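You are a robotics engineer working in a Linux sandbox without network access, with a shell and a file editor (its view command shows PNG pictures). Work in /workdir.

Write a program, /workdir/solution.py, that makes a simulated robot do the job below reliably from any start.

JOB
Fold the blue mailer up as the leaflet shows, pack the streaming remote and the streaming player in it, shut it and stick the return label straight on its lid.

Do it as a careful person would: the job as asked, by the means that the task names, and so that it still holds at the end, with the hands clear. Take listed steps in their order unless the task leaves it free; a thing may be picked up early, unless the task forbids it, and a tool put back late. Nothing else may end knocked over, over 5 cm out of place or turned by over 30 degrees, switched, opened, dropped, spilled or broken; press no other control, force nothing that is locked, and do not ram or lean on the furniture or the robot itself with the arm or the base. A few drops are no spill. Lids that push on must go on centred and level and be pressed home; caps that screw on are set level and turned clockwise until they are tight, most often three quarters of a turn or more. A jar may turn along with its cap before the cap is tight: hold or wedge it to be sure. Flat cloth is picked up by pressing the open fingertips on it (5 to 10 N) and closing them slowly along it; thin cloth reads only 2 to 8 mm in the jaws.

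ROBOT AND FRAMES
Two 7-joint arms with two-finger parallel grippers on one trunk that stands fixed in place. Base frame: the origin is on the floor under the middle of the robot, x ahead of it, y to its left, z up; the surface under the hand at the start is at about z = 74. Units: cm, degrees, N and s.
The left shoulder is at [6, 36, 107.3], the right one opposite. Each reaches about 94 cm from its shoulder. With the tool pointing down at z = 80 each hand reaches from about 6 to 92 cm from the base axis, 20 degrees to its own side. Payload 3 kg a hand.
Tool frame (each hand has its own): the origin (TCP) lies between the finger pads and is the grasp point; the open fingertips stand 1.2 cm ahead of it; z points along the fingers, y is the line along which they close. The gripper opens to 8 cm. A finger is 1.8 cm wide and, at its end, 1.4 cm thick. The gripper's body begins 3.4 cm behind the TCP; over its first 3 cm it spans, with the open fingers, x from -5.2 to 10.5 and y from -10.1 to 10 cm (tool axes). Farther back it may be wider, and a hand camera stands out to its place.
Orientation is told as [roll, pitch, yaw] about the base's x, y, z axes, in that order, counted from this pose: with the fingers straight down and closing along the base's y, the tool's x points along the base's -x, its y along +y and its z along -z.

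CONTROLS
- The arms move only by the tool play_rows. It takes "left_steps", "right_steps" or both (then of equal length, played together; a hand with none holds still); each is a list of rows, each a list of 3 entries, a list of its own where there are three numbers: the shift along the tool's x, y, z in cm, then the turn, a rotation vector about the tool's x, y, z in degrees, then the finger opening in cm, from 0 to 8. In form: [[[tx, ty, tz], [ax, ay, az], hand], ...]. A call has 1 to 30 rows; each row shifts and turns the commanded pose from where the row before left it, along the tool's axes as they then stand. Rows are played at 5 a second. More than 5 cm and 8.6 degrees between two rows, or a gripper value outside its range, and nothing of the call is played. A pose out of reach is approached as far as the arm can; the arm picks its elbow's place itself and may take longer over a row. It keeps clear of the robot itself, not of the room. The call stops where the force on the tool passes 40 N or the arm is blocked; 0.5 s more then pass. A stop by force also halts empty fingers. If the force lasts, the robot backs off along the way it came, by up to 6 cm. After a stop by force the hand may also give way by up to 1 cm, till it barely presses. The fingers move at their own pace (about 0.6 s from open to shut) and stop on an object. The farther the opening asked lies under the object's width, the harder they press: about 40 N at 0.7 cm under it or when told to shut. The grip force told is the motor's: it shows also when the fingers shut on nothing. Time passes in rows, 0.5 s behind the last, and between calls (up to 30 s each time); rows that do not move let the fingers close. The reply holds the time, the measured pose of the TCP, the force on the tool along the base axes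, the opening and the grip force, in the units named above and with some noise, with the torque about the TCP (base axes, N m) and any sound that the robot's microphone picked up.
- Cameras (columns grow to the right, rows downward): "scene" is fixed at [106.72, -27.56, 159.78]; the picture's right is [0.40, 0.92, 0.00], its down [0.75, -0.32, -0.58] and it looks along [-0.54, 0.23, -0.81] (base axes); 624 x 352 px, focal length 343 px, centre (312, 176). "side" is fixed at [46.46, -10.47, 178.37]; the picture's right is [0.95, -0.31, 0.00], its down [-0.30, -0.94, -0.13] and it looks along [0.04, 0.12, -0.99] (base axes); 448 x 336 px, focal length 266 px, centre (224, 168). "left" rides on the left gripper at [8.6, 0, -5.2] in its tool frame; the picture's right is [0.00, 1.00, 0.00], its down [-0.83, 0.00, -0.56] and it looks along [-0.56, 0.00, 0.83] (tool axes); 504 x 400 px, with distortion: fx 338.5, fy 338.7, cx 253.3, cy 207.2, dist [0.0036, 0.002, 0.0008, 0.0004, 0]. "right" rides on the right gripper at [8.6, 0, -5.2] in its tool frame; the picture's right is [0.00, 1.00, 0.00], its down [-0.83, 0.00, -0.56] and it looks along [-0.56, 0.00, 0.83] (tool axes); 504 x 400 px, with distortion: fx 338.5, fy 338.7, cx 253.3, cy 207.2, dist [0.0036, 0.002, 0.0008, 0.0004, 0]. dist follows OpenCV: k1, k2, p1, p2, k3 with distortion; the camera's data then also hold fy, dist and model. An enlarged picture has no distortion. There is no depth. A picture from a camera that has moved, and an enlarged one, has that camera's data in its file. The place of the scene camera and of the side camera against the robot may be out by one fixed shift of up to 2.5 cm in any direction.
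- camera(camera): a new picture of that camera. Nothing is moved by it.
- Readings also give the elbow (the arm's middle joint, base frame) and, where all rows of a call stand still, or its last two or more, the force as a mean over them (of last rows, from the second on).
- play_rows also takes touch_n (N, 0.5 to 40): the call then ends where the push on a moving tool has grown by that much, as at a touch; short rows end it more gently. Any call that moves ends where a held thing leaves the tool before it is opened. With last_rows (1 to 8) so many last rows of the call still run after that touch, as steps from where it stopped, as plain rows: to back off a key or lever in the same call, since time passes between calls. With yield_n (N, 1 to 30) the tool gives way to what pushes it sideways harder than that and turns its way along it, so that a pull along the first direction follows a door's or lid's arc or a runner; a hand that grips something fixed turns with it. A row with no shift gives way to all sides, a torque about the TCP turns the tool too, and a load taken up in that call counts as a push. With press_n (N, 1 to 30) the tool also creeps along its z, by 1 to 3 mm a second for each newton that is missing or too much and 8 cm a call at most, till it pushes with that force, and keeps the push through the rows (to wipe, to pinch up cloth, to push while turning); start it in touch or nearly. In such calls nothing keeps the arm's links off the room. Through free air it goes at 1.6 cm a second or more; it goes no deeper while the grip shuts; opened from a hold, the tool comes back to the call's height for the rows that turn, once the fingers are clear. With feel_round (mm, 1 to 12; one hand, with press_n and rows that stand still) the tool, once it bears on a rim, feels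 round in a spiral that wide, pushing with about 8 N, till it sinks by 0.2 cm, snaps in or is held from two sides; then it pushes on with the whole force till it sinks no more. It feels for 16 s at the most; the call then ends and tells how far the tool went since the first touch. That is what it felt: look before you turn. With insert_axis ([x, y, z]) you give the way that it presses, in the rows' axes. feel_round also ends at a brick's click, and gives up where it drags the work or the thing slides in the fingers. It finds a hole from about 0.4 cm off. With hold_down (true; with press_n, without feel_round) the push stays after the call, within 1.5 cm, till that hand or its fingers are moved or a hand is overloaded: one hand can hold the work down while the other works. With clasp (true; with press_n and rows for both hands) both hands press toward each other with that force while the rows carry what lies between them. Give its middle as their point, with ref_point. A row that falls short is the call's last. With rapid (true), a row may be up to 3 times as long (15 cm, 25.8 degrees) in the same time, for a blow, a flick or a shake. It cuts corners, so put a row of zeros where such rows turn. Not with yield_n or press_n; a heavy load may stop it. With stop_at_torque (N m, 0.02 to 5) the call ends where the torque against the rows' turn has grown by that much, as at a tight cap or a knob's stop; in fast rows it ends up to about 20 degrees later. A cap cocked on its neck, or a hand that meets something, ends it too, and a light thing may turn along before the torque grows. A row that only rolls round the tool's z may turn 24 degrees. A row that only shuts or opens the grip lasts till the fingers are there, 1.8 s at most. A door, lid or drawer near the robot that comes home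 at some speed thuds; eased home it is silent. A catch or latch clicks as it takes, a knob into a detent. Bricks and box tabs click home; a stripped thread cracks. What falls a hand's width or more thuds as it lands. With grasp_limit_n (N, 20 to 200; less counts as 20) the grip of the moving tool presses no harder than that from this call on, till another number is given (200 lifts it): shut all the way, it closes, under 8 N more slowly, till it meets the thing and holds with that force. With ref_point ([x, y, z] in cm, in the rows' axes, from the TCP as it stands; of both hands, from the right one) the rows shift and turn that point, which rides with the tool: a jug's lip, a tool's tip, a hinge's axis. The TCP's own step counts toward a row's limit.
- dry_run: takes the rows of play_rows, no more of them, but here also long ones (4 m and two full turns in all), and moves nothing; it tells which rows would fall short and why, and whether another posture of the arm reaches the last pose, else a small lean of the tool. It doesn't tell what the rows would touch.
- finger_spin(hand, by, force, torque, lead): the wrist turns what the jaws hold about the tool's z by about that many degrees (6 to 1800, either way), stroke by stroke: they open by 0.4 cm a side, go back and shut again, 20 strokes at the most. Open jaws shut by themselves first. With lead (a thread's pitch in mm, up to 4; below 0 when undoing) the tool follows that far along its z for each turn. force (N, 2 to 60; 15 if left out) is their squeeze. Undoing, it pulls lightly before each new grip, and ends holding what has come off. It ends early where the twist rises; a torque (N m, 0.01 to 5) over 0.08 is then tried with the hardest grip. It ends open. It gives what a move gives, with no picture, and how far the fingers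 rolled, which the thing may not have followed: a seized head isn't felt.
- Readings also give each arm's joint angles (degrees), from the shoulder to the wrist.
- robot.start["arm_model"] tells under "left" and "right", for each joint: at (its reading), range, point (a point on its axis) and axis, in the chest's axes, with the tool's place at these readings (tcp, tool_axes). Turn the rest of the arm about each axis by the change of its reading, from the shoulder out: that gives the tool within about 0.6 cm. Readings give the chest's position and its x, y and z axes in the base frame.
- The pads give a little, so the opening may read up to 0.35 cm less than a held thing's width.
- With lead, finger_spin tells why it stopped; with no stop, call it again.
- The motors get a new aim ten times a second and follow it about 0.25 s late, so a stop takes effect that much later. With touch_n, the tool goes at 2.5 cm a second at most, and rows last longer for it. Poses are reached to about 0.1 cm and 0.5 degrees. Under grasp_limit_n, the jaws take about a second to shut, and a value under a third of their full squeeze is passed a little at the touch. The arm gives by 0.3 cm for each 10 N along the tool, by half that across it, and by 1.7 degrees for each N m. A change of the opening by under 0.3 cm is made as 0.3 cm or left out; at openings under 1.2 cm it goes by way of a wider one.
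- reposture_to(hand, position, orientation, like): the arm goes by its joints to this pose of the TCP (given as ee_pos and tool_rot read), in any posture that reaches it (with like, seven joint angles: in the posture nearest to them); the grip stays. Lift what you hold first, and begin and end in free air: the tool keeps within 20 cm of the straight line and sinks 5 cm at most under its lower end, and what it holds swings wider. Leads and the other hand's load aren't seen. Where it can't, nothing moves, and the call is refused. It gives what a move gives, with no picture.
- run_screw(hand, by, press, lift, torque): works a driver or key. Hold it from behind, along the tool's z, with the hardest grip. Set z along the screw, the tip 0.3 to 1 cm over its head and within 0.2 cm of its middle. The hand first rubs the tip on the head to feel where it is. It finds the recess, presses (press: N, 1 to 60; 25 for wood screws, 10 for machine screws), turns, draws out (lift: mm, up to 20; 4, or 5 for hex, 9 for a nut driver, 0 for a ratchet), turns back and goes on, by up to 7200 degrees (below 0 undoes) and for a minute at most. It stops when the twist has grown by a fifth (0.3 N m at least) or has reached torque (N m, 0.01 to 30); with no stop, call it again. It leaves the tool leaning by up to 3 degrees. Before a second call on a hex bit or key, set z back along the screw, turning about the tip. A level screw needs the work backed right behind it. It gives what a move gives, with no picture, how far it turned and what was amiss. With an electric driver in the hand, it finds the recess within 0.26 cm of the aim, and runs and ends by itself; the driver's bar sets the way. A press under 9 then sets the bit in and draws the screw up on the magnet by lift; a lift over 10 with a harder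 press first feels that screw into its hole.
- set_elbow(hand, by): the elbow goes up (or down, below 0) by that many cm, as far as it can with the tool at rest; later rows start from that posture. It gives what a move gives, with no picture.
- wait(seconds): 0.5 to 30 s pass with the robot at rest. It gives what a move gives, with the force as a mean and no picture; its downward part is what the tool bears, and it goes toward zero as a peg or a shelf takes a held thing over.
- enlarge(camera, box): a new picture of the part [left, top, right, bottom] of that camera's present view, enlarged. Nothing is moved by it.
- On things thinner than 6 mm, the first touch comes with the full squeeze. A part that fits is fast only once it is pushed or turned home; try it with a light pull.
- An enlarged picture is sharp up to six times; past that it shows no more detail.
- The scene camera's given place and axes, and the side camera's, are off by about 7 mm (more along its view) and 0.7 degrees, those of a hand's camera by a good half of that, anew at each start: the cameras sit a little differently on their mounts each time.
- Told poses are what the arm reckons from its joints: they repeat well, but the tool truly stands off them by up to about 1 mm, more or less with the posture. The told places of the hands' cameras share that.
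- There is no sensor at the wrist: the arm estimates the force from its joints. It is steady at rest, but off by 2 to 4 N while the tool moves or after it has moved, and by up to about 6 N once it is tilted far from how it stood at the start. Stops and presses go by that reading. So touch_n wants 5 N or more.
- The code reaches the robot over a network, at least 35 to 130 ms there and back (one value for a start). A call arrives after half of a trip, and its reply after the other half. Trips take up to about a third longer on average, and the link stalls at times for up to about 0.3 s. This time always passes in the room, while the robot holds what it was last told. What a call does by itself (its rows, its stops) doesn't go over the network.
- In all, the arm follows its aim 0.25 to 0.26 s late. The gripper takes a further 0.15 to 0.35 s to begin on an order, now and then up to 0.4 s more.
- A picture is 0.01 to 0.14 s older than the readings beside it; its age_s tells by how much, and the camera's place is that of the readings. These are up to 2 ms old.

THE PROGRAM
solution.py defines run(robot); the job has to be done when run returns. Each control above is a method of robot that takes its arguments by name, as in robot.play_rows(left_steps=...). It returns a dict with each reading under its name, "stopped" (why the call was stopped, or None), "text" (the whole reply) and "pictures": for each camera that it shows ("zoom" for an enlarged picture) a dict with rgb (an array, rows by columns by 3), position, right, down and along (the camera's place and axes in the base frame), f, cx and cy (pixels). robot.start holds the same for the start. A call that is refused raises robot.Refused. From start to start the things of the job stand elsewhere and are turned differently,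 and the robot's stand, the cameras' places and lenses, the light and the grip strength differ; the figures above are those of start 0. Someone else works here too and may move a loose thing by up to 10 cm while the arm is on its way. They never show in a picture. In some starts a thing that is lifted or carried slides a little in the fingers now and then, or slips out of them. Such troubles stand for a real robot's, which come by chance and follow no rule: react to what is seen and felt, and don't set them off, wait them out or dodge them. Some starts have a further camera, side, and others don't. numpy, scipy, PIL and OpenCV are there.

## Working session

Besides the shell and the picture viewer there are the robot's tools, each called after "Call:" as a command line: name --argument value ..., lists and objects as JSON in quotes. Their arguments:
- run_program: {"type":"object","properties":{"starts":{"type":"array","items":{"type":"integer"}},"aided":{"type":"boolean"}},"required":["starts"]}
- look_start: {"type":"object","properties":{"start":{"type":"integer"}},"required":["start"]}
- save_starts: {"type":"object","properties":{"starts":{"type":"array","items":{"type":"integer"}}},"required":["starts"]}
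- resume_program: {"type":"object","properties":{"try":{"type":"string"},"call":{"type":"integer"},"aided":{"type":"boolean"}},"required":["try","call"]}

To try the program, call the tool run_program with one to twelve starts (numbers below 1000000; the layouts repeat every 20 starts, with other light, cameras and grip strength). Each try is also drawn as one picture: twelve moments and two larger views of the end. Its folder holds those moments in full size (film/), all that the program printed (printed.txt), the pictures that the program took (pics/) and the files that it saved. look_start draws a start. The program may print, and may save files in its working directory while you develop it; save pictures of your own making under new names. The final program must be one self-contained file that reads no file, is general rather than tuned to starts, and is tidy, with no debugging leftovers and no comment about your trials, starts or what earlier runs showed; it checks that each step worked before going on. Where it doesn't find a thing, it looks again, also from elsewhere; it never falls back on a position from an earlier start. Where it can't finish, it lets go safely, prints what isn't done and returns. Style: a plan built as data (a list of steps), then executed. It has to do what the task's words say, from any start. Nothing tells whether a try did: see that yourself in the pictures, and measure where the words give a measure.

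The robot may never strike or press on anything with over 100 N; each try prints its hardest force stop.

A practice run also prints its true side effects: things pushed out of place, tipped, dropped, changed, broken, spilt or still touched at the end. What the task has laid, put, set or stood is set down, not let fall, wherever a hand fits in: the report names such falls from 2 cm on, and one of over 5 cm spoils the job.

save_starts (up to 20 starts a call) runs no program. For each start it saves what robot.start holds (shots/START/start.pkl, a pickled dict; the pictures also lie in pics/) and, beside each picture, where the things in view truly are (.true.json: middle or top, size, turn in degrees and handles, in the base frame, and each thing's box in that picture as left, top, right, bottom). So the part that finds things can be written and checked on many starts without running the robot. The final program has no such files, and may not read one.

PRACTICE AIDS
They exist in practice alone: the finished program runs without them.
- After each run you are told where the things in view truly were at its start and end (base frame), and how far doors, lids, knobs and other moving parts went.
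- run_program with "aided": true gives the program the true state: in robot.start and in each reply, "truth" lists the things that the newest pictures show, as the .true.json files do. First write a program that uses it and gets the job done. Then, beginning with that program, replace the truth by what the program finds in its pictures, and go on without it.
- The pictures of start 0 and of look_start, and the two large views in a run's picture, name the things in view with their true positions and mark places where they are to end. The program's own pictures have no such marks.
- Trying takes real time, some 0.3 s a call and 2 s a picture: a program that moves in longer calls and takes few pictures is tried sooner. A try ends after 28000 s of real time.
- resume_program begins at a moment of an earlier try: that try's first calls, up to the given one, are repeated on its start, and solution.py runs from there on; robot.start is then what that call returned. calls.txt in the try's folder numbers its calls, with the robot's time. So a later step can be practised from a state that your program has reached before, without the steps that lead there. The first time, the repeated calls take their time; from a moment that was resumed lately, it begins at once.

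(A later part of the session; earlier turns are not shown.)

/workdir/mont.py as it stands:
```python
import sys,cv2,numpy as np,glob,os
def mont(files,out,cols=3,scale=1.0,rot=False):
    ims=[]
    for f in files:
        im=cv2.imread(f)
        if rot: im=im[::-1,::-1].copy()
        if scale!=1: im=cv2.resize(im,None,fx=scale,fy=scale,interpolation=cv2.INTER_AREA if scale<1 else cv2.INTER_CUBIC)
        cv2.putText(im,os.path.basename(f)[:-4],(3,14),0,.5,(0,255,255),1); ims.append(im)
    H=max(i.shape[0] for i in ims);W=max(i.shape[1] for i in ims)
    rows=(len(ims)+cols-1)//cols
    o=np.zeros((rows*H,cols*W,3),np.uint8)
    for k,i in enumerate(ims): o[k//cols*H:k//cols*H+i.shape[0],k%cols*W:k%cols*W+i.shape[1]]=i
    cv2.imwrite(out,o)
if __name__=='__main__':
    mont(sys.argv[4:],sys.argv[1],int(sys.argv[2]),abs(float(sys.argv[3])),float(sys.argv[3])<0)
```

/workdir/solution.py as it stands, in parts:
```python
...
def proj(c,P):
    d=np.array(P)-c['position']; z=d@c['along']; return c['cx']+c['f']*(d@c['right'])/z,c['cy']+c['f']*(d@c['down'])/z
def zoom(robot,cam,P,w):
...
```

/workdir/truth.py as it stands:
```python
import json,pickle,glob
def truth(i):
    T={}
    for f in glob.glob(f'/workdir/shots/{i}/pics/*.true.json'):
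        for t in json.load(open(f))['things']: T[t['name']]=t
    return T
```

Call:
run_program --starts '[1]' --aided true

```text
start 1: the program ran to its end; ended at 34 s after 39 calls; force stops 0; side effects: none; picture: runs/003_start1/film.png
truly, at the start (base frame, cm): blue mailer middle [44.9, 0.5, 74.1], turned -106.0 degrees; streaming remote middle [42.2, 32.7, 74.8], turned -138.0 degrees; blue mailer inside top [45.3, 0.4, 74.3], turned -106.0 degrees; streaming player middle [54.8, 36.5, 74.8], turned -20.0 degrees; return label middle [51.5, -31.8, 81.5], turned -64.0 degrees; blue mailer left inner wall middle [49.9, 18.6, 74.1], turned to 0.0 degrees (shut 90.0, open 0.0); blue mailer right lid wing middle [58.1, -13.9, 74.1], turned to 0.0 degrees (shut 90.0, open 0.0); blue mailer lid middle [60.9, -3.9, 74.1], turned to -0.0 degrees (shut 90.0, open 0.0); blue mailer tuck flap middle [68.4, -6.0, 74.1], turned to -0.0 degrees (shut 90.0, open 0.0); blue mailer right back ear middle [49.8, -12.6, 74.1], turned to 0.0 degrees (shut 90.0, open 0.0); blue mailer left wall top middle [49.1, 15.5, 74.1], turned to 0.0 degrees (shut 90.0, open 0.0); label feeder middle [55.1, -30.0, 77.7], turned -64.0 degrees; blue mailer back wall middle [53.0, -1.7, 74.1], turned to -0.0 degrees (shut 90.0, open 0.0); teal t-shirt middle [72.9, 53.3, 78.1], its own corners (two of the hem, then the upper outer ends) [[79.4, 53.3, 74.6], [73.3, 53.1, 74.6], [69.5, 62.7, 74.6], [78.0, 45.2, 74.6]], the middle of its top edge [65.4, 56.2, 75.1], 18% lying open; mailer leaflet middle [85.4, -2.2, 87.3], turned -86.0 degrees; blue mailer left outer wall middle [48.2, 12.4, 74.1], turned to -0.0 degrees (shut 90.0, open 0.0)
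truly, at the end (base frame, cm): blue mailer middle [44.9, 0.5, 74.1], turned -106.0 degrees; streaming remote middle [42.2, 32.7, 74.8], turned -138.0 degrees; blue mailer inside top [45.3, 0.4, 74.3], turned -106.0 degrees; streaming player middle [54.8, 36.5, 74.8], turned -20.0 degrees; return label middle [51.5, -31.8, 81.5], turned -64.0 degrees; blue mailer left inner wall middle [49.9, 18.6, 74.1], turned to 0.0 degrees (shut 90.0, open 0.0); blue mailer right back ear middle [49.8, -12.6, 74.1], turned to 0.0 degrees (shut 90.0, open 0.0); blue mailer left wall top middle [49.1, 15.5, 74.1], turned to 0.0 degrees (shut 90.0, open 0.0); blue mailer back wall middle [53.0, -1.7, 74.1], turned to -0.0 degrees (shut 90.0, open 0.0); blue mailer right outer wall middle [41.6, -11.3, 74.1], turned to -0.0 degrees (shut 90.0, open 0.0); blue mailer left outer wall middle [48.2, 12.4, 74.1], turned to -0.0 degrees (shut 90.0, open 0.0); blue mailer right lid wing middle [58.1, -13.9, 74.1], turned to 0.0 degrees (shut 90.0, open 0.0); blue mailer right wall top middle [40.7, -14.5, 74.1], turned to 0.0 degrees (shut 90.0, open 0.0); blue mailer lid middle [60.9, -3.9, 74.1], turned to -0.0 degrees (shut 90.0, open 0.0); blue mailer left front ear middle [40.0, 13.7, 74.1], turned to -0.0 degrees (shut 90.0, open 0.0); blue mailer right inner wall middle [39.9, -17.6, 74.1], turned to 0.0 degrees (shut 90.0, open 0.0)
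truly, parts that move: blue mailer left inner wall turns from 90 (shut) to 0 (open) degrees: 0 at the start, 0 to 0 on the way, 0 at the end; blue mailer right lid wing turns from 90 (shut) to 0 (open) degrees: 0 at the start, 0 to 0 on the way, 0 at the end; blue mailer lid turns from 90 (shut) to 0 (open) degrees: -0 at the start, -0 to -0 on the way, -0 at the end; blue mailer tuck flap turns from 90 (shut) to 0 (open) degrees: -0 at the start, -0 to -0 on the way, -0 at the end; blue mailer right back ear turns from 90 (shut) to 0 (open) degrees: 0 at the start, 0 to 0 on the way, 0 at the end; blue mailer left wall top turns from 90 (shut) to 0 (open) degrees: 0 at the start, 0 to 0 on the way, 0 at the end; blue mailer back wall turns from 90 (shut) to 0 (open) degrees: -0 at the start, -0 to -0 on the way, -0 at the end; blue mailer left outer wall turns from 90 (shut) to 0 (open) degrees: -0 at the start, -0 to -0 on the way, -0 at the end
None
None
None
None
None
None
None
None
None
None
None
```

```bash
cd /workdir; F=($(ls runs/003_start1/pics/*zoom.png)); echo ${#F[@]}; python3 mont.py v/a.png 4 -0.9 ${F[@]:0:10}; python3 mont.py v/b.png 3 -1 ${F[@]:10}
```

```text
18
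```

View /workdir/v/a.png

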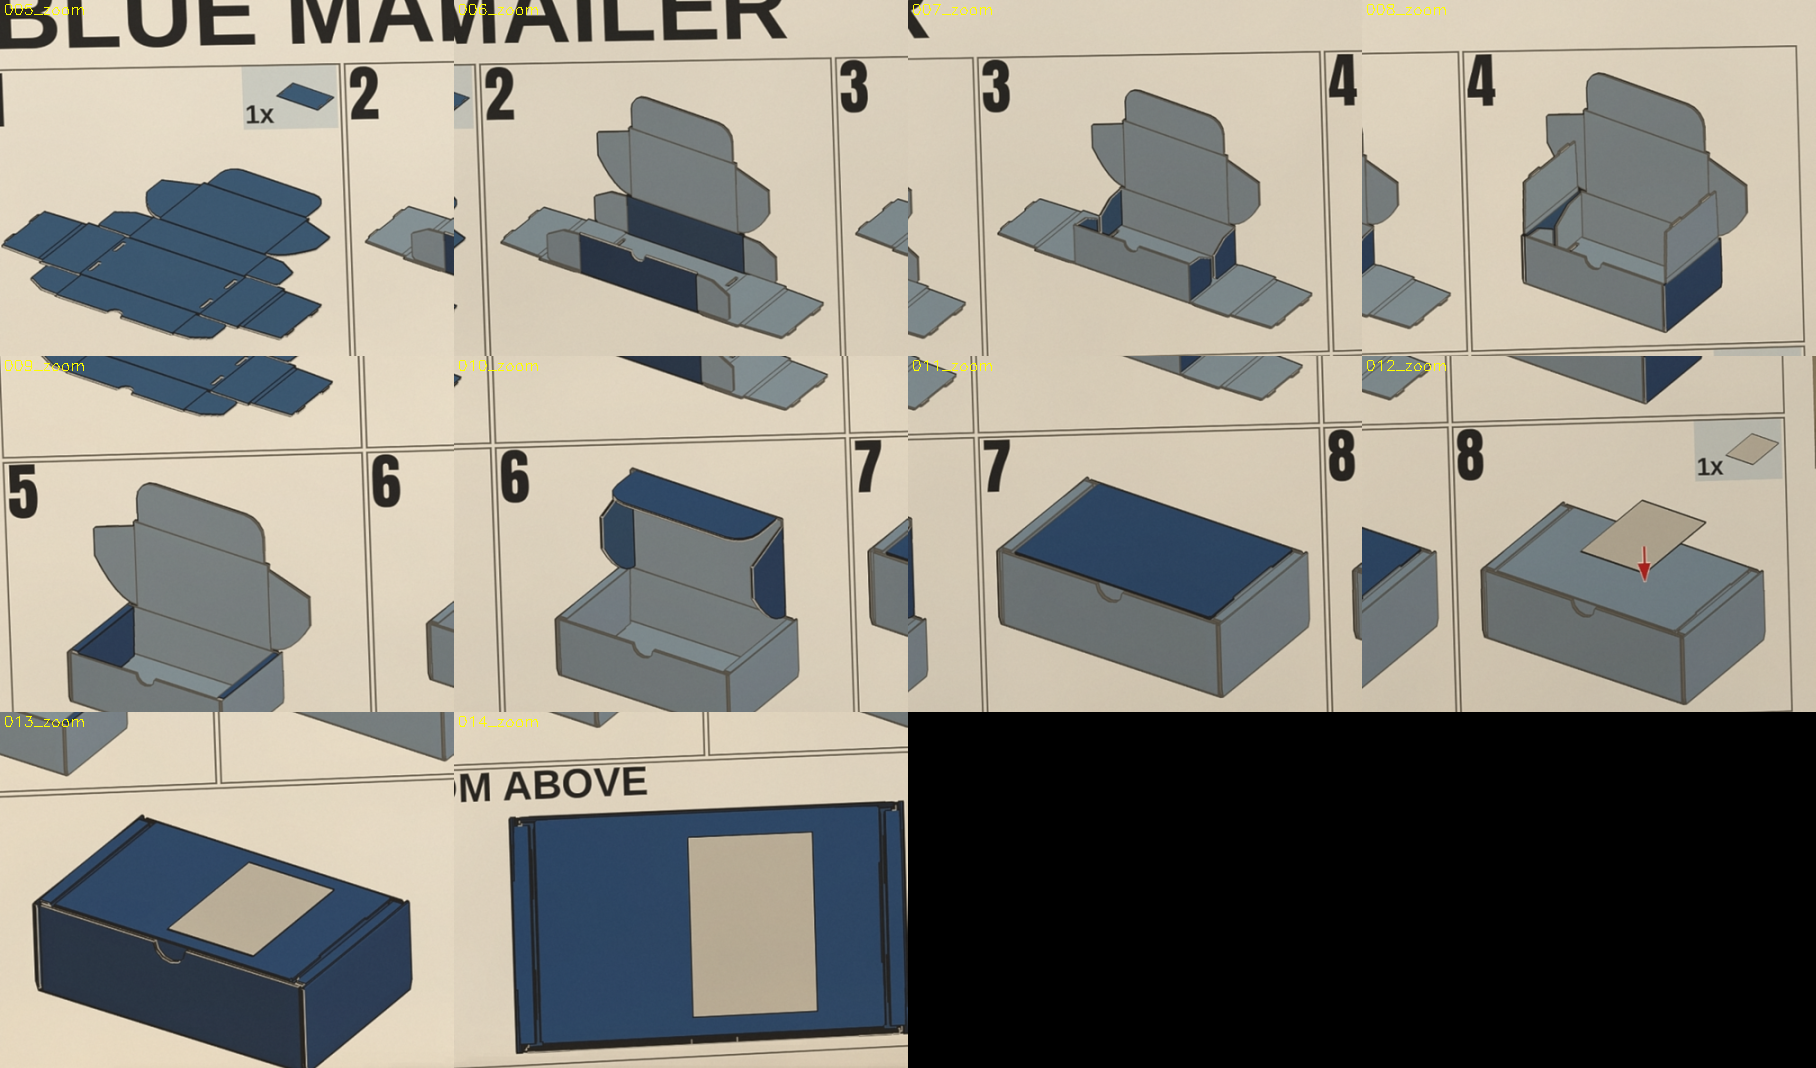

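View /workdir/v/b.png

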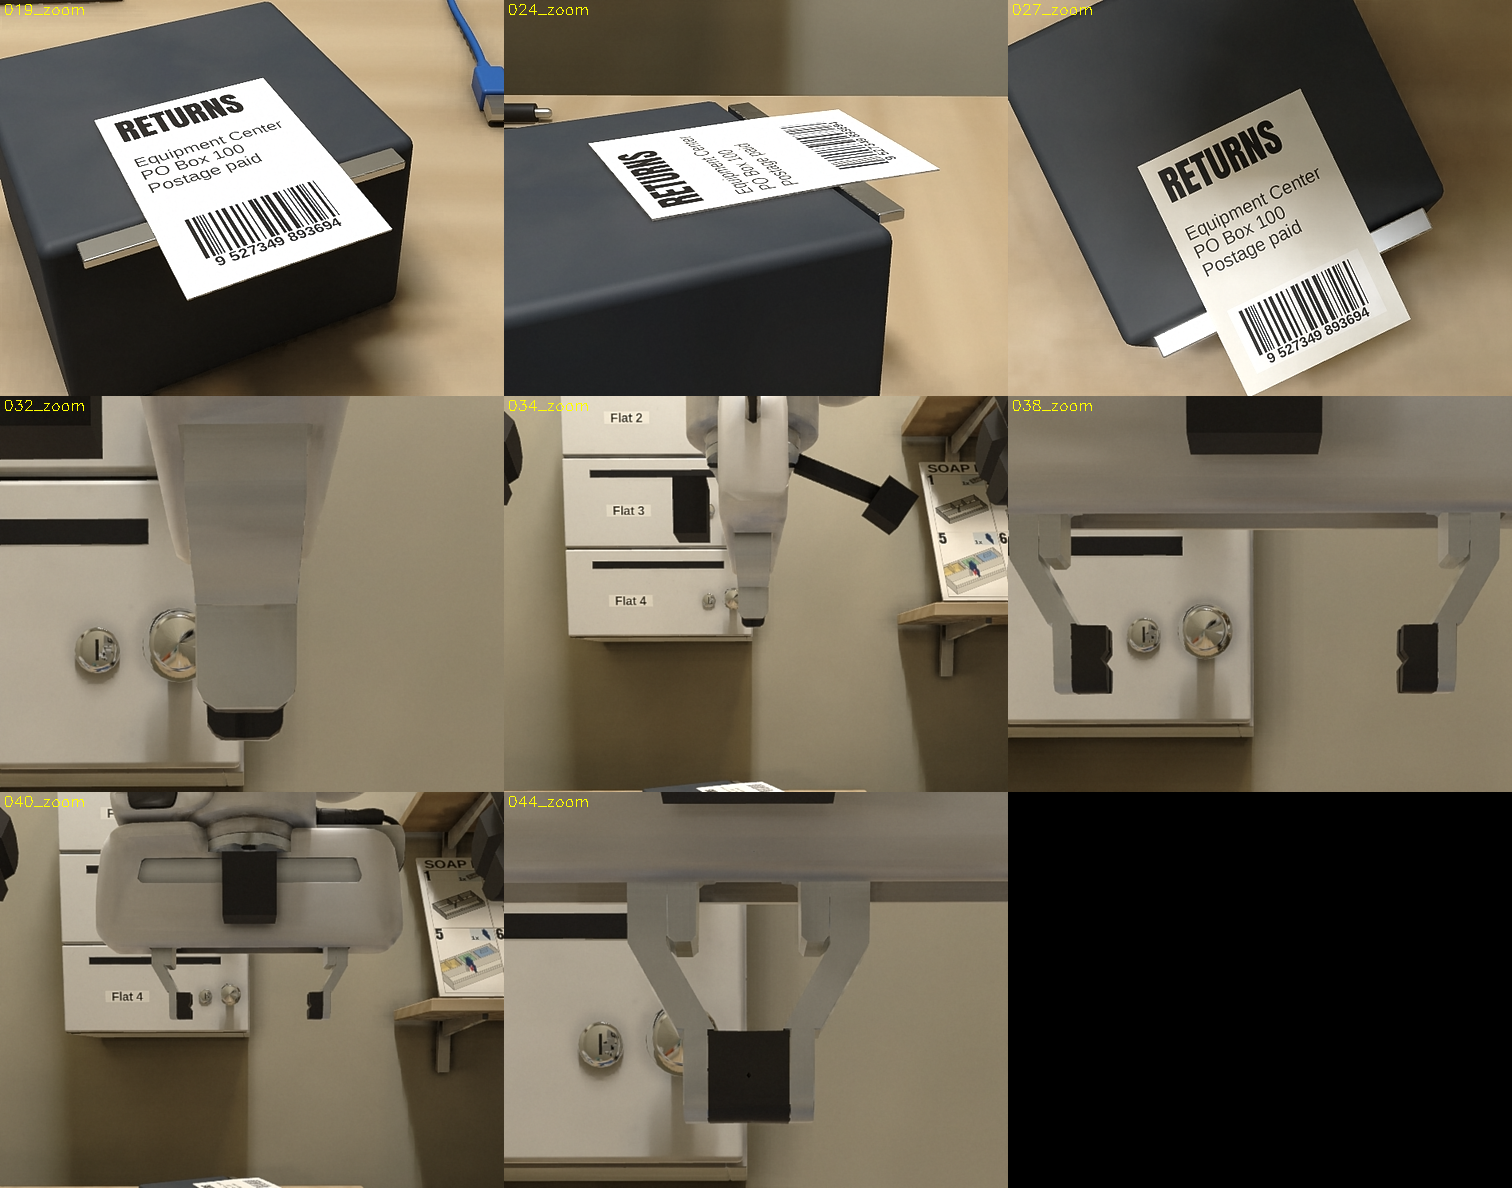

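```bash
cd /workdir; cat > geo.py <<'E'
from truth import *
import numpy as np, collections
acc=collections.defaultdict(list)
for i in range(20):
    T=truth(i); c=np.array(T['blue mailer']['centre'][:2])
    ax=[ (t['axis'],n) for n,t in T.items() if 'axis' in t]
    # refine yaw with pivots
    a=np.radians(T['blue mailer']['yaw']+90)
    ang=[]
    for n,t in T.items():
        if 'centre' in t and ('inner wall' in n or 'wall top' in n):
            d=np.array(t['centre'][:2])-c; ang.append(np.arctan2(-d[0],d[1]) if 'left' in n else np.arctan2(d[0],-d[1]))
    if ang: a=np.mean(ang)
    M=np.array([[np.cos(a),np.sin(a)],[-np.sin(a),np.cos(a)]])
    for n,t in T.items():
        if 'axis' in t:
            acc[n].append(np.r_[M@(np.array(t['pivot'][:2])-c),M@(np.array(t['centre'][:2])-c),M@(np.array(t.get('handles',[[np.nan]*2])[0][:2])-c)])
for n in sorted(acc): print(n,len(acc[n]),np.mean(acc[n],0).round(2))
E
python3 geo.py
python3 - <<'E'
import cv2,json,numpy as np
# rectified top view of the blank from zoom pictures
c0=np.array([44.9,0.5]); a=np.radians(-16)
S=25
U,V=np.meshgrid(np.arange(29,-13,-1/S),np.arange(23,-23,-1/S),indexing='ij')
P=np.stack([c0[0]+U*np.cos(a)-V*np.sin(a),c0[1]+U*np.sin(a)+V*np.cos(a),U*0+74.2],-1)
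out=np.zeros(U.shape+(3,),np.uint8)
for f in ['011_left','014_zoom','015_zoom','012_zoom','013_zoom','016_zoom']:
    c=json.load(open(f'/workdir/runs/002_start1/pics/{f}.json')); im=cv2.imread(f'/workdir/runs/002_start1/pics/{f}.png')
    d=P-c['position']; z=d@c['along']; x=c['cx']+c['f']*(d@c['right'])/z-.5; y=c['cy']+c['f']*(d@c['down'])/z-.5
    w=cv2.remap(im,x.astype('f4'),y.astype('f4'),cv2.INTER_CUBIC); m=(x>1)&(y>1)&(x<im.shape[1]-2)&(y<im.shape[0]-2)
    out[m]=w[m]
for u in range(-12,29,2): cv2.putText(out,str(u),(0,int((29-u)*S)+4),0,.4,(0,0,255)); cv2.line(out,(25,int((29-u)*S)),(35,int((29-u)*S)),(0,0,255))
for v in range(-22,23,2): cv2.putText(out,str(v),(int((23-v)*S)-8,12),0,.4,(0,0,255)); cv2.line(out,(int((23-v)*S),15),(int((23-v)*S),25),(0,0,255))
cv2.imwrite('/workdir/v/a.png',out)
E
```

```text
blue mailer back wall 13 [5.39 0.01 8.36 0.    nan  nan]
blue mailer front wall 10 [-5.41 -0.   -8.31  0.     nan   nan]
blue mailer left back ear 7 [ 8.42  9.01  8.22 11.37  7.83 13.2 ]
blue mailer left front ear 7 [-8.45  9.   -8.24 11.37 -7.83 13.21]
blue mailer left inner wall 17 [-0.000e+00  1.591e+01 -2.000e-02  1.881e+01 -1.000e-02  2.094e+01]
blue mailer left lid wing 7 [16.35  8.21 16.58 10.37 17.68 12.41]
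blue mailer left outer wall 9 [-0.03  9.34 -0.02 12.32   nan   nan]
blue mailer left wall top 15 [-2.000e-02  1.526e+01 -1.000e-02  1.559e+01        nan        nan]
blue mailer lid 8 [11.3   0.   16.55  0.     nan   nan]
blue mailer right back ear 18 [  8.42  -8.98   8.22 -11.36   7.83 -13.17]
blue mailer right front ear 17 [ -8.44  -8.97  -8.22 -11.36  -7.83 -13.18]
blue mailer right inner wall 19 [-1.000e-02 -1.590e+01 -1.000e-02 -1.881e+01  0.000e+00 -2.092e+01]
blue mailer right lid wing 11 [ 16.4   -8.2   16.59 -10.34  17.69 -12.37]
blue mailer right outer wall 18 [ 0.000e+00 -9.320e+00  1.000e-02 -1.229e+01        nan        nan]
blue mailer right wall top 19 [-0.000e+00 -1.521e+01 -1.000e-02 -1.558e+01        nan        nan]
blue mailer tuck flap 4 [21.77 -0.   24.39 -0.   26.18 -0.04]
```

View /workdir/v/a.png

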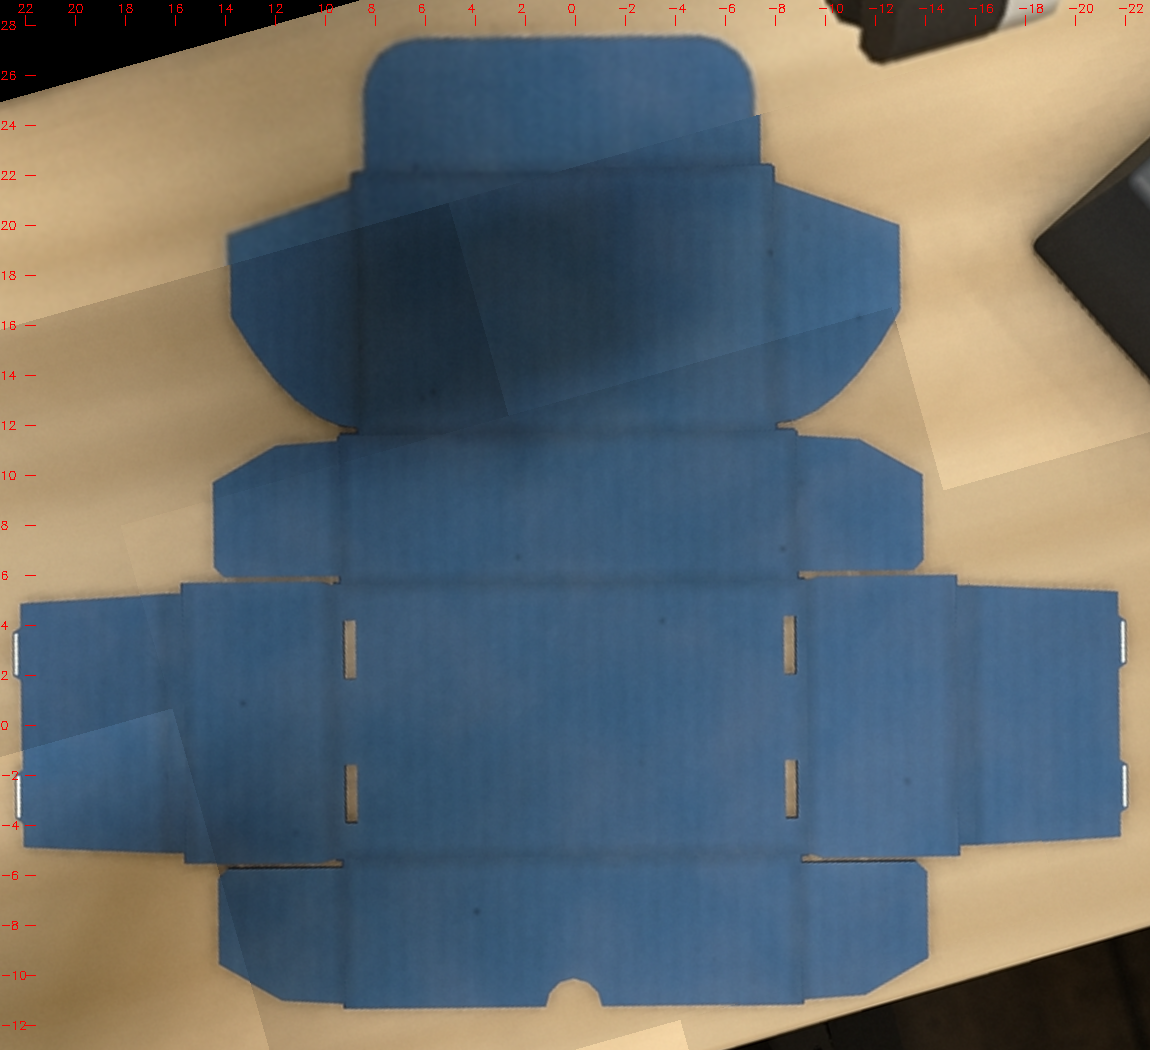

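```bash
cd /workdir; cat > lib0.py <<'E'
import numpy as np, cv2
from scipy.spatial.transform import Rotation as Rot
np.set_printoptions(precision=2,suppress=True,linewidth=160)
HANDS=('left','right')
R0=np.diag([-1.,1,-1])
def rpy(r,p,y): return Rot.from_euler('xyz',[r,p,y],degrees=True).as_matrix()@R0
def rot(ax,deg):
    ax=np.array(ax,float); return Rot.from_rotvec(ax/np.linalg.norm(ax)*np.radians(deg)).as_matrix()
def V(*a): return np.array(a,float)
def cs(a): return np.cos(np.radians(a)),np.sin(np.radians(a))
X,Y,Z=np.eye(3)
SH={'left inner wall':'LI','left wall top':'LT','left outer wall':'LO','right inner wall':'RI','right wall top':'RT','right outer wall':'RO','front wall':'F','back wall':'B','lid':'lid','tuck flap':'tuck','left front ear':'LFE','right front ear':'RFE','left back ear':'LBE','right back ear':'RBE','left lid wing':'LW','right lid wing':'RW'}
class Bot:
    def __init__(s,robot):
        s.r=robot; s.last=robot.start; s.p={};s.R={};s.g={}
        for h in HANDS: s.sync(h); s.g[h]=round(s.last[h+'_gripper_width'],1)
        s.o=V(0,0,0); s.M=np.eye(3); s.T={}
    def sync(s,h):
        s.p[h]=np.array(s.last[h+'_ee_pos']); s.R[h]=rpy(*s.last[h+'_tool_rot'])
    def rows(s,h,wps,ns):
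        p,R=s.p[h],s.R[h]; rows=[]; g=s.g[h]
        for (q,S,g2),n in zip(wps,ns):
            rv=Rot.from_matrix(R.T@S).as_rotvec(degrees=True)/n; dR=Rot.from_rotvec(rv,degrees=True).as_matrix(); Rc=R
            g2=g if g2 is None else g2
            for i in range(n):
                rows.append([list(Rc.T@(q-p)/n),list(rv),float(g+(g2-g)*(i+1)/n)]); Rc=Rc@dR
            p,R,g=q,S,g2
        return rows,(p,R,g)
    def go(s,step=3.,turn=8.,hold=0,**kw):
        "waypoints are (fingertip in box frame, R in box frame, opening)"
        W={}
        for h in HANDS:
            if h in kw:
                w=kw.pop(h); w=[w] if isinstance(w,tuple) else w
                W[h]=[(s.o+s.M@(np.array(a[0],float)-1.2*a[1][:,2]),s.M@a[1],a[2] if len(a)>2 else None) for a in w]
        K=max(map(len,W.values())); ns=[1]*K
        for h,w in W.items():
            w+= [w[-1]]*(K-len(w)); p,R=s.p[h],s.R[h]
            for k,(q,S,g) in enumerate(w):
                ns[k]=max(ns[k],int(np.ceil(np.linalg.norm(q-p)/step)),int(np.ceil(np.degrees(Rot.from_matrix(R.T@S).magnitude())/turn))); p,R=q,S
        rows={};end={}
        for h,w in W.items():
            rows[h],end[h]=s.rows(h,w,ns); rows[h]+=[[[0,0,0],[0,0,0],end[h][2]]]*hold
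        N=len(rows[h])
        for k in range(0,N,30):
            s.last=s.r.play_rows(**{h+'_steps':rows[h][k:k+30] for h in W},**kw)
            if s.last['stopped']:
                print('STOP',s.last['stopped'])
                for h in W: s.sync(h)
                return s.last
        for h in W: s.p[h],s.R[h],s.g[h]=end[h]
        for l in s.last['text'].split('\n'):
            if not l.startswith(('t:','left','right','chest')): print('  >>',l)
        return s.last
    def tip(s,h):
        R=rpy(*s.last[h+'_tool_rot']); return s.M.T@(np.array(s.last[h+'_ee_pos'])+1.2*R[:,2]-s.o)
    def force(s,h): return s.M.T@np.array(s.last[h+'_contact_force'])
    def st(s,tag=''):
        print(f"[{tag}] t={s.last['t']}",*[f"{h[0]}:{s.tip(h)} F{s.force(h).round(1)} g{s.last[h+'_gripper_width']}" for h in HANDS])
    def truth(s,tag='',cams=('scene','side')):
        A={}
        for c in cams:
            r=s.r.camera(camera=c); tr=r['truth']
            if isinstance(tr,dict): tr=tr['things']
            for t in tr: s.T[t['name']]=t; A[t['name']]=t
        m=s.T['blue mailer']
        print(f'  <{tag}>',' '.join(f"{SH[n[12:]]}={t['now']:.0f}" for n,t in sorted(A.items()) if 'now' in t and n.startswith('blue') and abs(t['now'])>.6),'| box',m['centre'],m['yaw'],m['tilt'])
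    def frame(s):
        m=s.T['blue mailer']; s.o=V(*m['centre'][:2],74); s.M=rot(Z,m['yaw']+90)
def ori(yaw=0,lean=0,to=0):
    "tool down, turned by yaw, then its body leaned by `lean` degrees toward azimuth `to`"
    c,s=cs(to); return rot([-s,c,0],lean)@rpy(0,0,yaw)
E
cat > mk.sh <<'E'
#!/bin/bash
cat "$@" > /workdir/solution.py; python3 -m py_compile /workdir/solution.py
E
chmod +x mk.sh
cat > e1.py <<'E'
def run(robot):
    b=Bot(robot); print(type(robot.start['truth']), len(robot.start['truth']))
    b.go(left=([55,30,105],ori(),0),right=([50,-35,105],ori(),0))
    b.truth('start'); b.frame()
    L=ori(0,0,0)
    b.go(left=([3,6,5],L,0))
    b.go(left=([3,6,-1],L,0),touch_n=5,step=.3); b.st('touch floor')
    b.r.wait(seconds=1)
    b.go(left=([3,6,0.0],L,0),hold=3); b.st('press')
    b.go(left=([3,6,0.0],L,0),hold=3); b.st('press')
    R=ori(0,0,0)
    b.go(right=([0,-26,5],R,0))
    b.go(right=([0,-26,-1],R,0),touch_n=5,step=.3); b.st('touch table')
    b.go(right=([0,-26,.1],R,0),hold=3); b.st('above table')
    R=ori(0,20,-90)
    b.go(right=([0,-26,2],R,0))
    b.go(right=([0,-26,-1],R,0),touch_n=5,step=.3); b.st('touch table lean 20')
    R=ori(0,20,180)
    b.go(right=([0,-26,2],R,0))
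    b.go(right=([0,-26,-1],R,0),touch_n=5,step=.3); b.st('touch table lean 20 x')
    R=ori(0,0,180)
    b.go(right=([0,-26,2],R,0))
    b.go(right=[([-13,-16,2],R,0),([-13,-15,.08],R,0)]); b.st('beside')
    b.go(left=([3,6,3],L,0))
    b.go(left=([4,4,3],ori(0,30,60),0))
    b.go(left=([4,4,0.5],ori(0,30,60),0),step=.5,hold=3); b.st('left')
    b.go(right=[([-13,-7,.08],R,0)]); b.st('beside')
    for u in (-12.3,-12.1,-11.9):
        b.go(right=[([u,-7,.08],R,0)],hold=3); b.st(u)
    b.truth()
    for a in range(5,95,5):
        c,s=cs(a)
        b.go(right=[([-5.4-5.6*c-.9,-7,max(.08,5.6*s-.7)],R,0)],hold=2); b.st(a)
        if a%15==0: b.truth(a)
E
./mk.sh lib0.py e1.py
```

```text
(no output)
```

Call:
run_program --starts '[12]' --aided true

```text
start 12: the program ran to its end; ended at 59 s after 56 calls; force stops 3, the hardest at 64 N; side effects: rp box is still touched; picture: runs/004_start12/film.png
truly, at the start (base frame, cm): blue mailer middle [55.3, -5.3, 74.1], turned -87.0 degrees; streaming remote middle [47.3, 25.4, 74.8], turned -68.0 degrees; blue mailer inside top [55.7, -5.3, 74.3], turned -87.0 degrees; streaming player middle [65.1, 24.0, 74.8], turned -109.0 degrees; return label middle [59.4, -44.0, 81.5], turned -78.0 degrees; blue mailer right inner wall middle [56.2, -24.1, 74.1], turned to 0.0 degrees (shut 90.0, open 0.0); blue mailer right wall top middle [56.1, -20.9, 74.1], turned to 0.0 degrees (shut 90.0, open 0.0); blue mailer right outer wall middle [55.9, -17.6, 74.1], turned to -0.0 degrees (shut 90.0, open 0.0); blue mailer right front ear middle [47.7, -17.1, 74.1], turned to -0.0 degrees (shut 90.0, open 0.0); blue mailer right back ear middle [64.1, -16.3, 74.1], turned to 0.0 degrees (shut 90.0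, open 0.0); label feeder middle [63.4, -43.1, 77.7], turned -78.0 degrees; blue mailer front wall middle [47.0, -5.8, 74.1], turned to 0.0 degrees (shut 90.0, open 0.0); blue mailer right lid wing middle [72.4, -14.8, 74.1], turned to 0.0 degrees (shut 90.0, open 0.0); blue mailer left inner wall middle [54.3, 13.5, 74.1], turned to 0.0 degrees (shut 90.0, open 0.0); blue mailer back wall middle [63.6, -4.9, 74.1], turned to -0.0 degrees (shut 90.0, open 0.0); blue mailer left wall top middle [54.5, 10.2, 74.1], turned to 0.0 degrees (shut 90.0, open 0.0)
truly, at the end (base frame, cm): blue mailer middle [55.3, -5.3, 74.1], turned -87.0 degrees; streaming remote middle [47.3, 25.4, 74.8], turned -68.0 degrees; blue mailer inside top [55.7, -5.3, 74.3], turned -87.0 degrees; streaming player middle [65.1, 24.0, 74.8], turned -109.0 degrees; return label middle [59.4, -44.0, 81.5], turned -78.0 degrees; blue mailer back wall middle [63.7, -4.9, 74.1], turned to 0.0 degrees (shut 90.0, open 0.0); blue mailer right front ear middle [47.7, -17.1, 74.2], turned to 0.0 degrees (shut 90.0, open 0.0); blue mailer left back ear middle [63.0, 6.4, 74.2], turned to 0.0 degrees (shut 90.0, open 0.0); blue mailer left outer wall middle [54.7, 7.0, 74.2], turned to 0.0 degrees (shut 90.0, open 0.0); blue mailer front wall middle [47.0, -5.7, 74.2], turned to 0.0 degrees (shut 90.0, open 0.0); blue mailer right outer wall middle [56.0, -17.6, 74.2], turned to 0.0 degrees (shut 90.0, open 0.0); blue mailer left wall top middle [54.6, 10.2, 74.2], turned to -0.0 degrees (shut 90.0, open 0.0); blue mailer right wall top middle [56.1, -20.9, 74.2], turned to -0.0 degrees (shut 90.0, open 0.0); blue mailer lid middle [71.9, -4.5, 74.1], turned to 0.0 degrees (shut 90.0, open 0.0); blue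 mailer left lid wing middle [71.4, 5.8, 74.2], turned to 0.0 degrees (shut 90.0, open 0.0); blue mailer left front ear middle [46.6, 5.6, 74.2], turned to 0.0 degrees (shut 90.0, open 0.0)
truly, parts that move: blue mailer right inner wall turns from 90 (shut) to 0 (open) degrees: 0 at the start, 0 to 0 on the way, -0 at the end; blue mailer right wall top turns from 90 (shut) to 0 (open) degrees: 0 at the start, 0 to 0 on the way, -0 at the end; blue mailer right outer wall turns from 90 (shut) to 0 (open) degrees: -0 at the start, -0 to -0 on the way, 0 at the end; blue mailer right front ear turns from 90 (shut) to 0 (open) degrees: -0 at the start, -0 to -0 on the way, 0 at the end; blue mailer right back ear turns from 90 (shut) to 0 (open) degrees: 0 at the start, 0 to 0 on the way, 0 at the end; blue mailer front wall turns from 90 (shut) to 0 (open) degrees: 0 at the start, 0 to 0 on the way, 0 at the end; blue mailer right lid wing turns from 90 (shut) to 0 (open) degrees: 0 at the start, 0 to 0 on the way, 0 at the end; blue mailer left inner wall turns from 90 (shut) to 0 (open) degrees: 0 at the start, 0 to 0 on the way, -0 at the end
he hardest at 64 N
[15] t=40.5 l:[3.96 4.01 1.02] F[ 2.1 -0.8  6.4] g0.0 r:[-11.46  -7.25   1.19] F[ 0.3  0.6 -1.9] g0.0
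  <15>  | box [55.3, -5.3, 74.1] -87.0 0
  >> stops so far: 3, the hardest at 64 N
[20] t=41.8 l:[3.96 4.01 1.02] F[ 2.2 -0.6  6.2] g0.0 r:[-11.38  -7.2    1.66] F[ 0.2  0.3 -1.3] g0.0
  >> stops so far: 3, the hardest at 64 N
[25] t=43.0 l:[3.96 4.01 1.02] F[ 2.1 -0.6  6.5] g0.0 r:[-11.21  -7.21   2.08] F[ 1.3  1.2 -1. ] g0.0
  >> stops so far: 3, the hardest at 64 N
[30] t=44.2 l:[3.96 4.01 1.02] F[ 2.1 -0.6  6.2] g0.0 r:[-10.94  -7.23   2.49] F[ 0.3  1.2 -1.7] g0.0
  <30>  | box [55.3, -5.3, 74.1] -87.0 0
  >> stops so far: 3, the hardest at 64 N
[35] t=45.5 l:[3.96 4.01 1.02] F[ 1.9 -0.7  6.2] g0.0 r:[-10.65  -7.24   2.93] F[ 0.3  2.  -1.9] g0.0
  >> stops so far: 3, the hardest at 64 N
[40] t=46.7 l:[3.96 4.01 1.02] F[ 1.7 -0.8  6.3] g0.0 r:[-10.38  -7.23   3.33] F[-0.4  2.9 -2. ] g0.0
  >> stops so far: 3, the hardest at 64 N
[45] t=47.9 l:[3.96 4.01 1.02] F[ 2.1 -0.6  6.3] g0.0 r:[-10.04  -7.26   3.65] F[-0.5  2.4 -1.8] g0.0
  <45>  | box [55.3, -5.3, 74.1] -87.0 0
  >> stops so far: 3, the hardest at 64 N
[50] t=49.2 l:[3.96 4.01 1.02] F[ 2.1 -0.8  6.3] g0.0 r:[-9.71 -7.28  4.  ] F[-0.5  1.5 -1.9] g0.0
  >> stops so far: 3, the hardest at 64 N
[55] t=50.3 l:[3.96 4.01 1.02] F[ 2.  -0.5  6.4] g0.0 r:[-9.3  -7.3   4.34] F[-0.9  2.6 -2.5] g0.0
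  >> stops so far: 3, the hardest at 64 N
[60] t=51.5 l:[3.96 4.01 1.02] F[ 2.3 -0.9  6.4] g0.0 r:[-8.87 -7.29  4.56] F[-0.1  2.6 -2.2] g0.0
  <60>  | box [55.3, -5.3, 74.1] -87.0 0
  >> stops so far: 3, the hardest at 64 N
[65] t=52.8 l:[3.96 4.01 1.02] F[ 2.1 -0.6  6.2] g0.0 r:[-8.48 -7.26  4.78] F[-0.1  1.7 -1.9] g0.0
  >> stops so far: 3, the hardest at 64 N
[70] t=54.0 l:[3.96 4.01 1.02] F[ 2.  -0.6  6.5] g0.0 r:[-7.99 -7.26  4.91] F[-0.8  1.  -0.6] g0.0
  >> stops so far: 3, the hardest at 64 N
[75] t=55.2 l:[3.96 4.01 1.02] F[ 2.2 -0.7  6.5] g0.0 r:[-7.5  -7.23  5.12] F[-0.9  0.7  0.8] g0.0
  <75>  | box [55.3, -5.3, 74.1] -87.0 0
  >> stops so far: 3, the hardest at 64 N
[80] t=56.5 l:[3.96 4.01 1.02] F[ 2.1 -0.6  6.3] g0.0 r:[-7.05 -7.23  5.24] F[ 0.3  0.9 -0.1] g0.0
  >> stops so far: 3, the hardest at 64 N
[85] t=57.7 l:[3.96 4.01 1.02] F[ 1.9 -0.9  6.4] g0.0 r:[-6.56 -7.25  5.34] F[-0.6  1.5 -0.4] g0.0
  >> stops so far: 3, the hardest at 64 N
[90] t=58.9 l:[3.96 4.01 1.02] F[ 2.2 -0.7  6.4] g0.0 r:[-6.11 -7.24  5.34] F[-0.9  1.5  0. ] g0.0
  <90>  | box [55.3, -5.3, 74.1] -87.0 0
```

```bash
cd /workdir; sed -i "s/('t:','left','right','chest')/('t:','left','right','chest','stops so far')/" lib0.py; grep -v 'stops so' runs/004_start12/printed.txt | head -30
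```

```text
<class 'list'> 16
  <start>  | box [55.3, -5.3, 74.1] -87.0 0
STOP stopped in row 18 (left hand): the force on the tool changed by as much as was asked; the commanded pose now lies on the row's line, as far along as the tool got
[touch floor] t=9.1 l:[3.04 5.89 0.33] F[0.2 0.1 0.6] g0.0 r:[ -6.88 -29.42  31.01] F[ 1.6  1.  -2.3] g0.0
[press] t=12.1 l:[3.   5.97 0.35] F[ 0.3 -0.8  6.1] g0.0 r:[ -6.89 -29.41  31.01] F[ 1.6  1.  -2.4] g0.0
[press] t=13.4 l:[3.   5.97 0.35] F[ 0.  -1.   6.1] g0.0 r:[ -6.89 -29.41  31.02] F[ 1.6  1.  -2.4] g0.0
STOP stopped in row 10 (right hand): the force on the tool changed by as much as was asked; the commanded pose now lies on the row's line, as far along as the tool got
[touch table] t=18.5 l:[2.96 6.01 0.35] F[0.  0.4 1.7] g0.0 r:[ -0.05 -26.06   2.88] F[-0.7  1.9  0.8] g0.0
STOP stopped in row 2 (right hand): the force on the tool passed its limit at 43 N (the readings are from after the stop); the commanded pose is now the measured one
[above table] t=19.4 l:[2.97 6.   0.35] F[ 0.5 -0.1  0.2] g0.0 r:[  0.13 -26.19   2.64] F[0.5 2.1 0.9] g0.0
STOP stopped in row 3 (right hand): the force on the tool passed its limit at 64 N (the readings are from after the stop); the commanded pose is now the measured one
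STOP stopped in row 2 (right hand): the force on the tool changed by as much as was asked; the commanded pose now lies on the row's line, as far along as the tool got
[touch table lean 20] t=21.5 l:[2.94 6.03 0.35] F[0.3 1.1 0.1] g0.0 r:[  0.35 -25.72   3.87] F[0.6 1.1 0.3] g0.0
STOP stopped in row 3 (right hand): the force on the tool changed by as much as was asked; the commanded pose now lies on the row's line, as far along as the tool got
[touch table lean 20 x] t=24.0 l:[2.96 6.07 0.37] F[0.2 0.8 0. ] g0.0 r:[  0.28 -26.19   2.7 ] F[ 0.9  2.3 -1.6] g0.0
STOP stopped in row 3 (right hand): the force on the tool passed its limit at 51 N (the readings are from after the stop); the commanded pose is now the measured one
[beside] t=26.2 l:[2.95 6.02 0.36] F[ 0.3 -0.8  1.1] g0.0 r:[ -1.45 -24.93   2.43] F[-3.8  4.9 -1.2] g0.0
[left] t=30.5 l:[3.95 4.02 1.02] F[1.1 0.  6.3] g0.0 r:[ -1.21 -25.18   2.76] F[ 0.3  1.7 -0.7] g0.0
[beside] t=32.7 l:[3.96 4.01 1.02] F[ 2.  -1.4  5.9] g0.0 r:[-12.86  -7.25   0.49] F[ 0.5  0.4 -1.1] g0.0
[-12.3] t=34.1 l:[3.96 4.01 1.02] F[ 1.7 -0.3  6.2] g0.0 r:[-12.03  -7.26   0.5 ] F[-0.2  1.7 -2.1] g0.0
[-12.1] t=35.4 l:[3.96 4.01 1.02] F[ 1.9 -0.4  6.4] g0.0 r:[-11.88  -7.25   0.54] F[-0.4  1.1 -1.9] g0.0
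[-11.9] t=36.8 l:[3.96 4.01 1.02] F[ 2.  -0.5  6.5] g0.0 r:[-11.64  -7.25   0.53] F[ 0.4  1.  -1.5] g0.0
  <>  | box [55.3, -5.3, 74.1] -87.0 0
[5] t=38.1 l:[3.96 4.01 1.02] F[ 1.9 -0.5  6.4] g0.0 r:[-11.64  -7.25   0.53] F[ 0.3  1.1 -1.5] g0.0
[10] t=39.3 l:[3.96 4.01 1.02] F[ 2.  -0.4  6.2] g0.0 r:[-11.57  -7.19   0.7 ] F[ 0.3 -0.1 -1.8] g0.0
[15] t=40.5 l:[3.96 4.01 1.02] F[ 2.1 -0.8  6.4] g0.0 r:[-11.46  -7.25   1.19] F[ 0.3  0.6 -1.9] g0.0
  <15>  | box [55.3, -5.3, 74.1] -87.0 0
[20] t=41.8 l:[3.96 4.01 1.02] F[ 2.2 -0.6  6.2] g0.0 r:[-11.38  -7.2    1.66] F[ 0.2  0.3 -1.3] g0.0
[25] t=43.0 l:[3.96 4.01 1.02] F[ 2.1 -0.6  6.5] g0.0 r:[-11.21  -7.21   2.08] F[ 1.3  1.2 -1. ] g0.0
[30] t=44.2 l:[3.96 4.01 1.02] F[ 2.1 -0.6  6.2] g0.0 r:[-10.94  -7.23   2.49] F[ 0.3  1.2 -1.7] g0.0
```

```bash
cd /workdir; cat > e1.py <<'E'
def run(robot):
    b=Bot(robot)
    b.go(left=([55,30,105],ori(),0),right=([50,-35,105],ori(),0))
    b.truth('start'); b.frame()
    L=ori(-90); R=ori(90)
    b.go(left=([3,6,8],L,0),right=([-15,-5,15],R,0))
    b.go(left=([3,6,1],L,0),right=([-13.5,-5,1],R,0))
    b.go(left=([3,6,-.3],L,0),right=([-13.5,-5,.05],R,0),step=.3,hold=3); b.st('press')
    for u in (-13,-12.8,-12.6,-12.5,-12.4):
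        b.go(right=[([u,-5,.05],R,0)],hold=3); b.st(u)
    b.truth()
    for a in range(5,95,5):
        c,s=cs(a)
        b.go(right=[([-5.4-5.6*c-1.4,-5,max(.05,5.6*s-.2-a/90)],R,0)],hold=2); b.st(a)
        if a%15==0: b.truth(a)
    b.go(right=[([-13,-5,4.6],R,0)],hold=2,step=.5); b.st('back'); b.truth()
    robot.wait(seconds=10); b.truth('10 s later')
E
./mk.sh lib0.py e1.py
```

```text
(no output)
```

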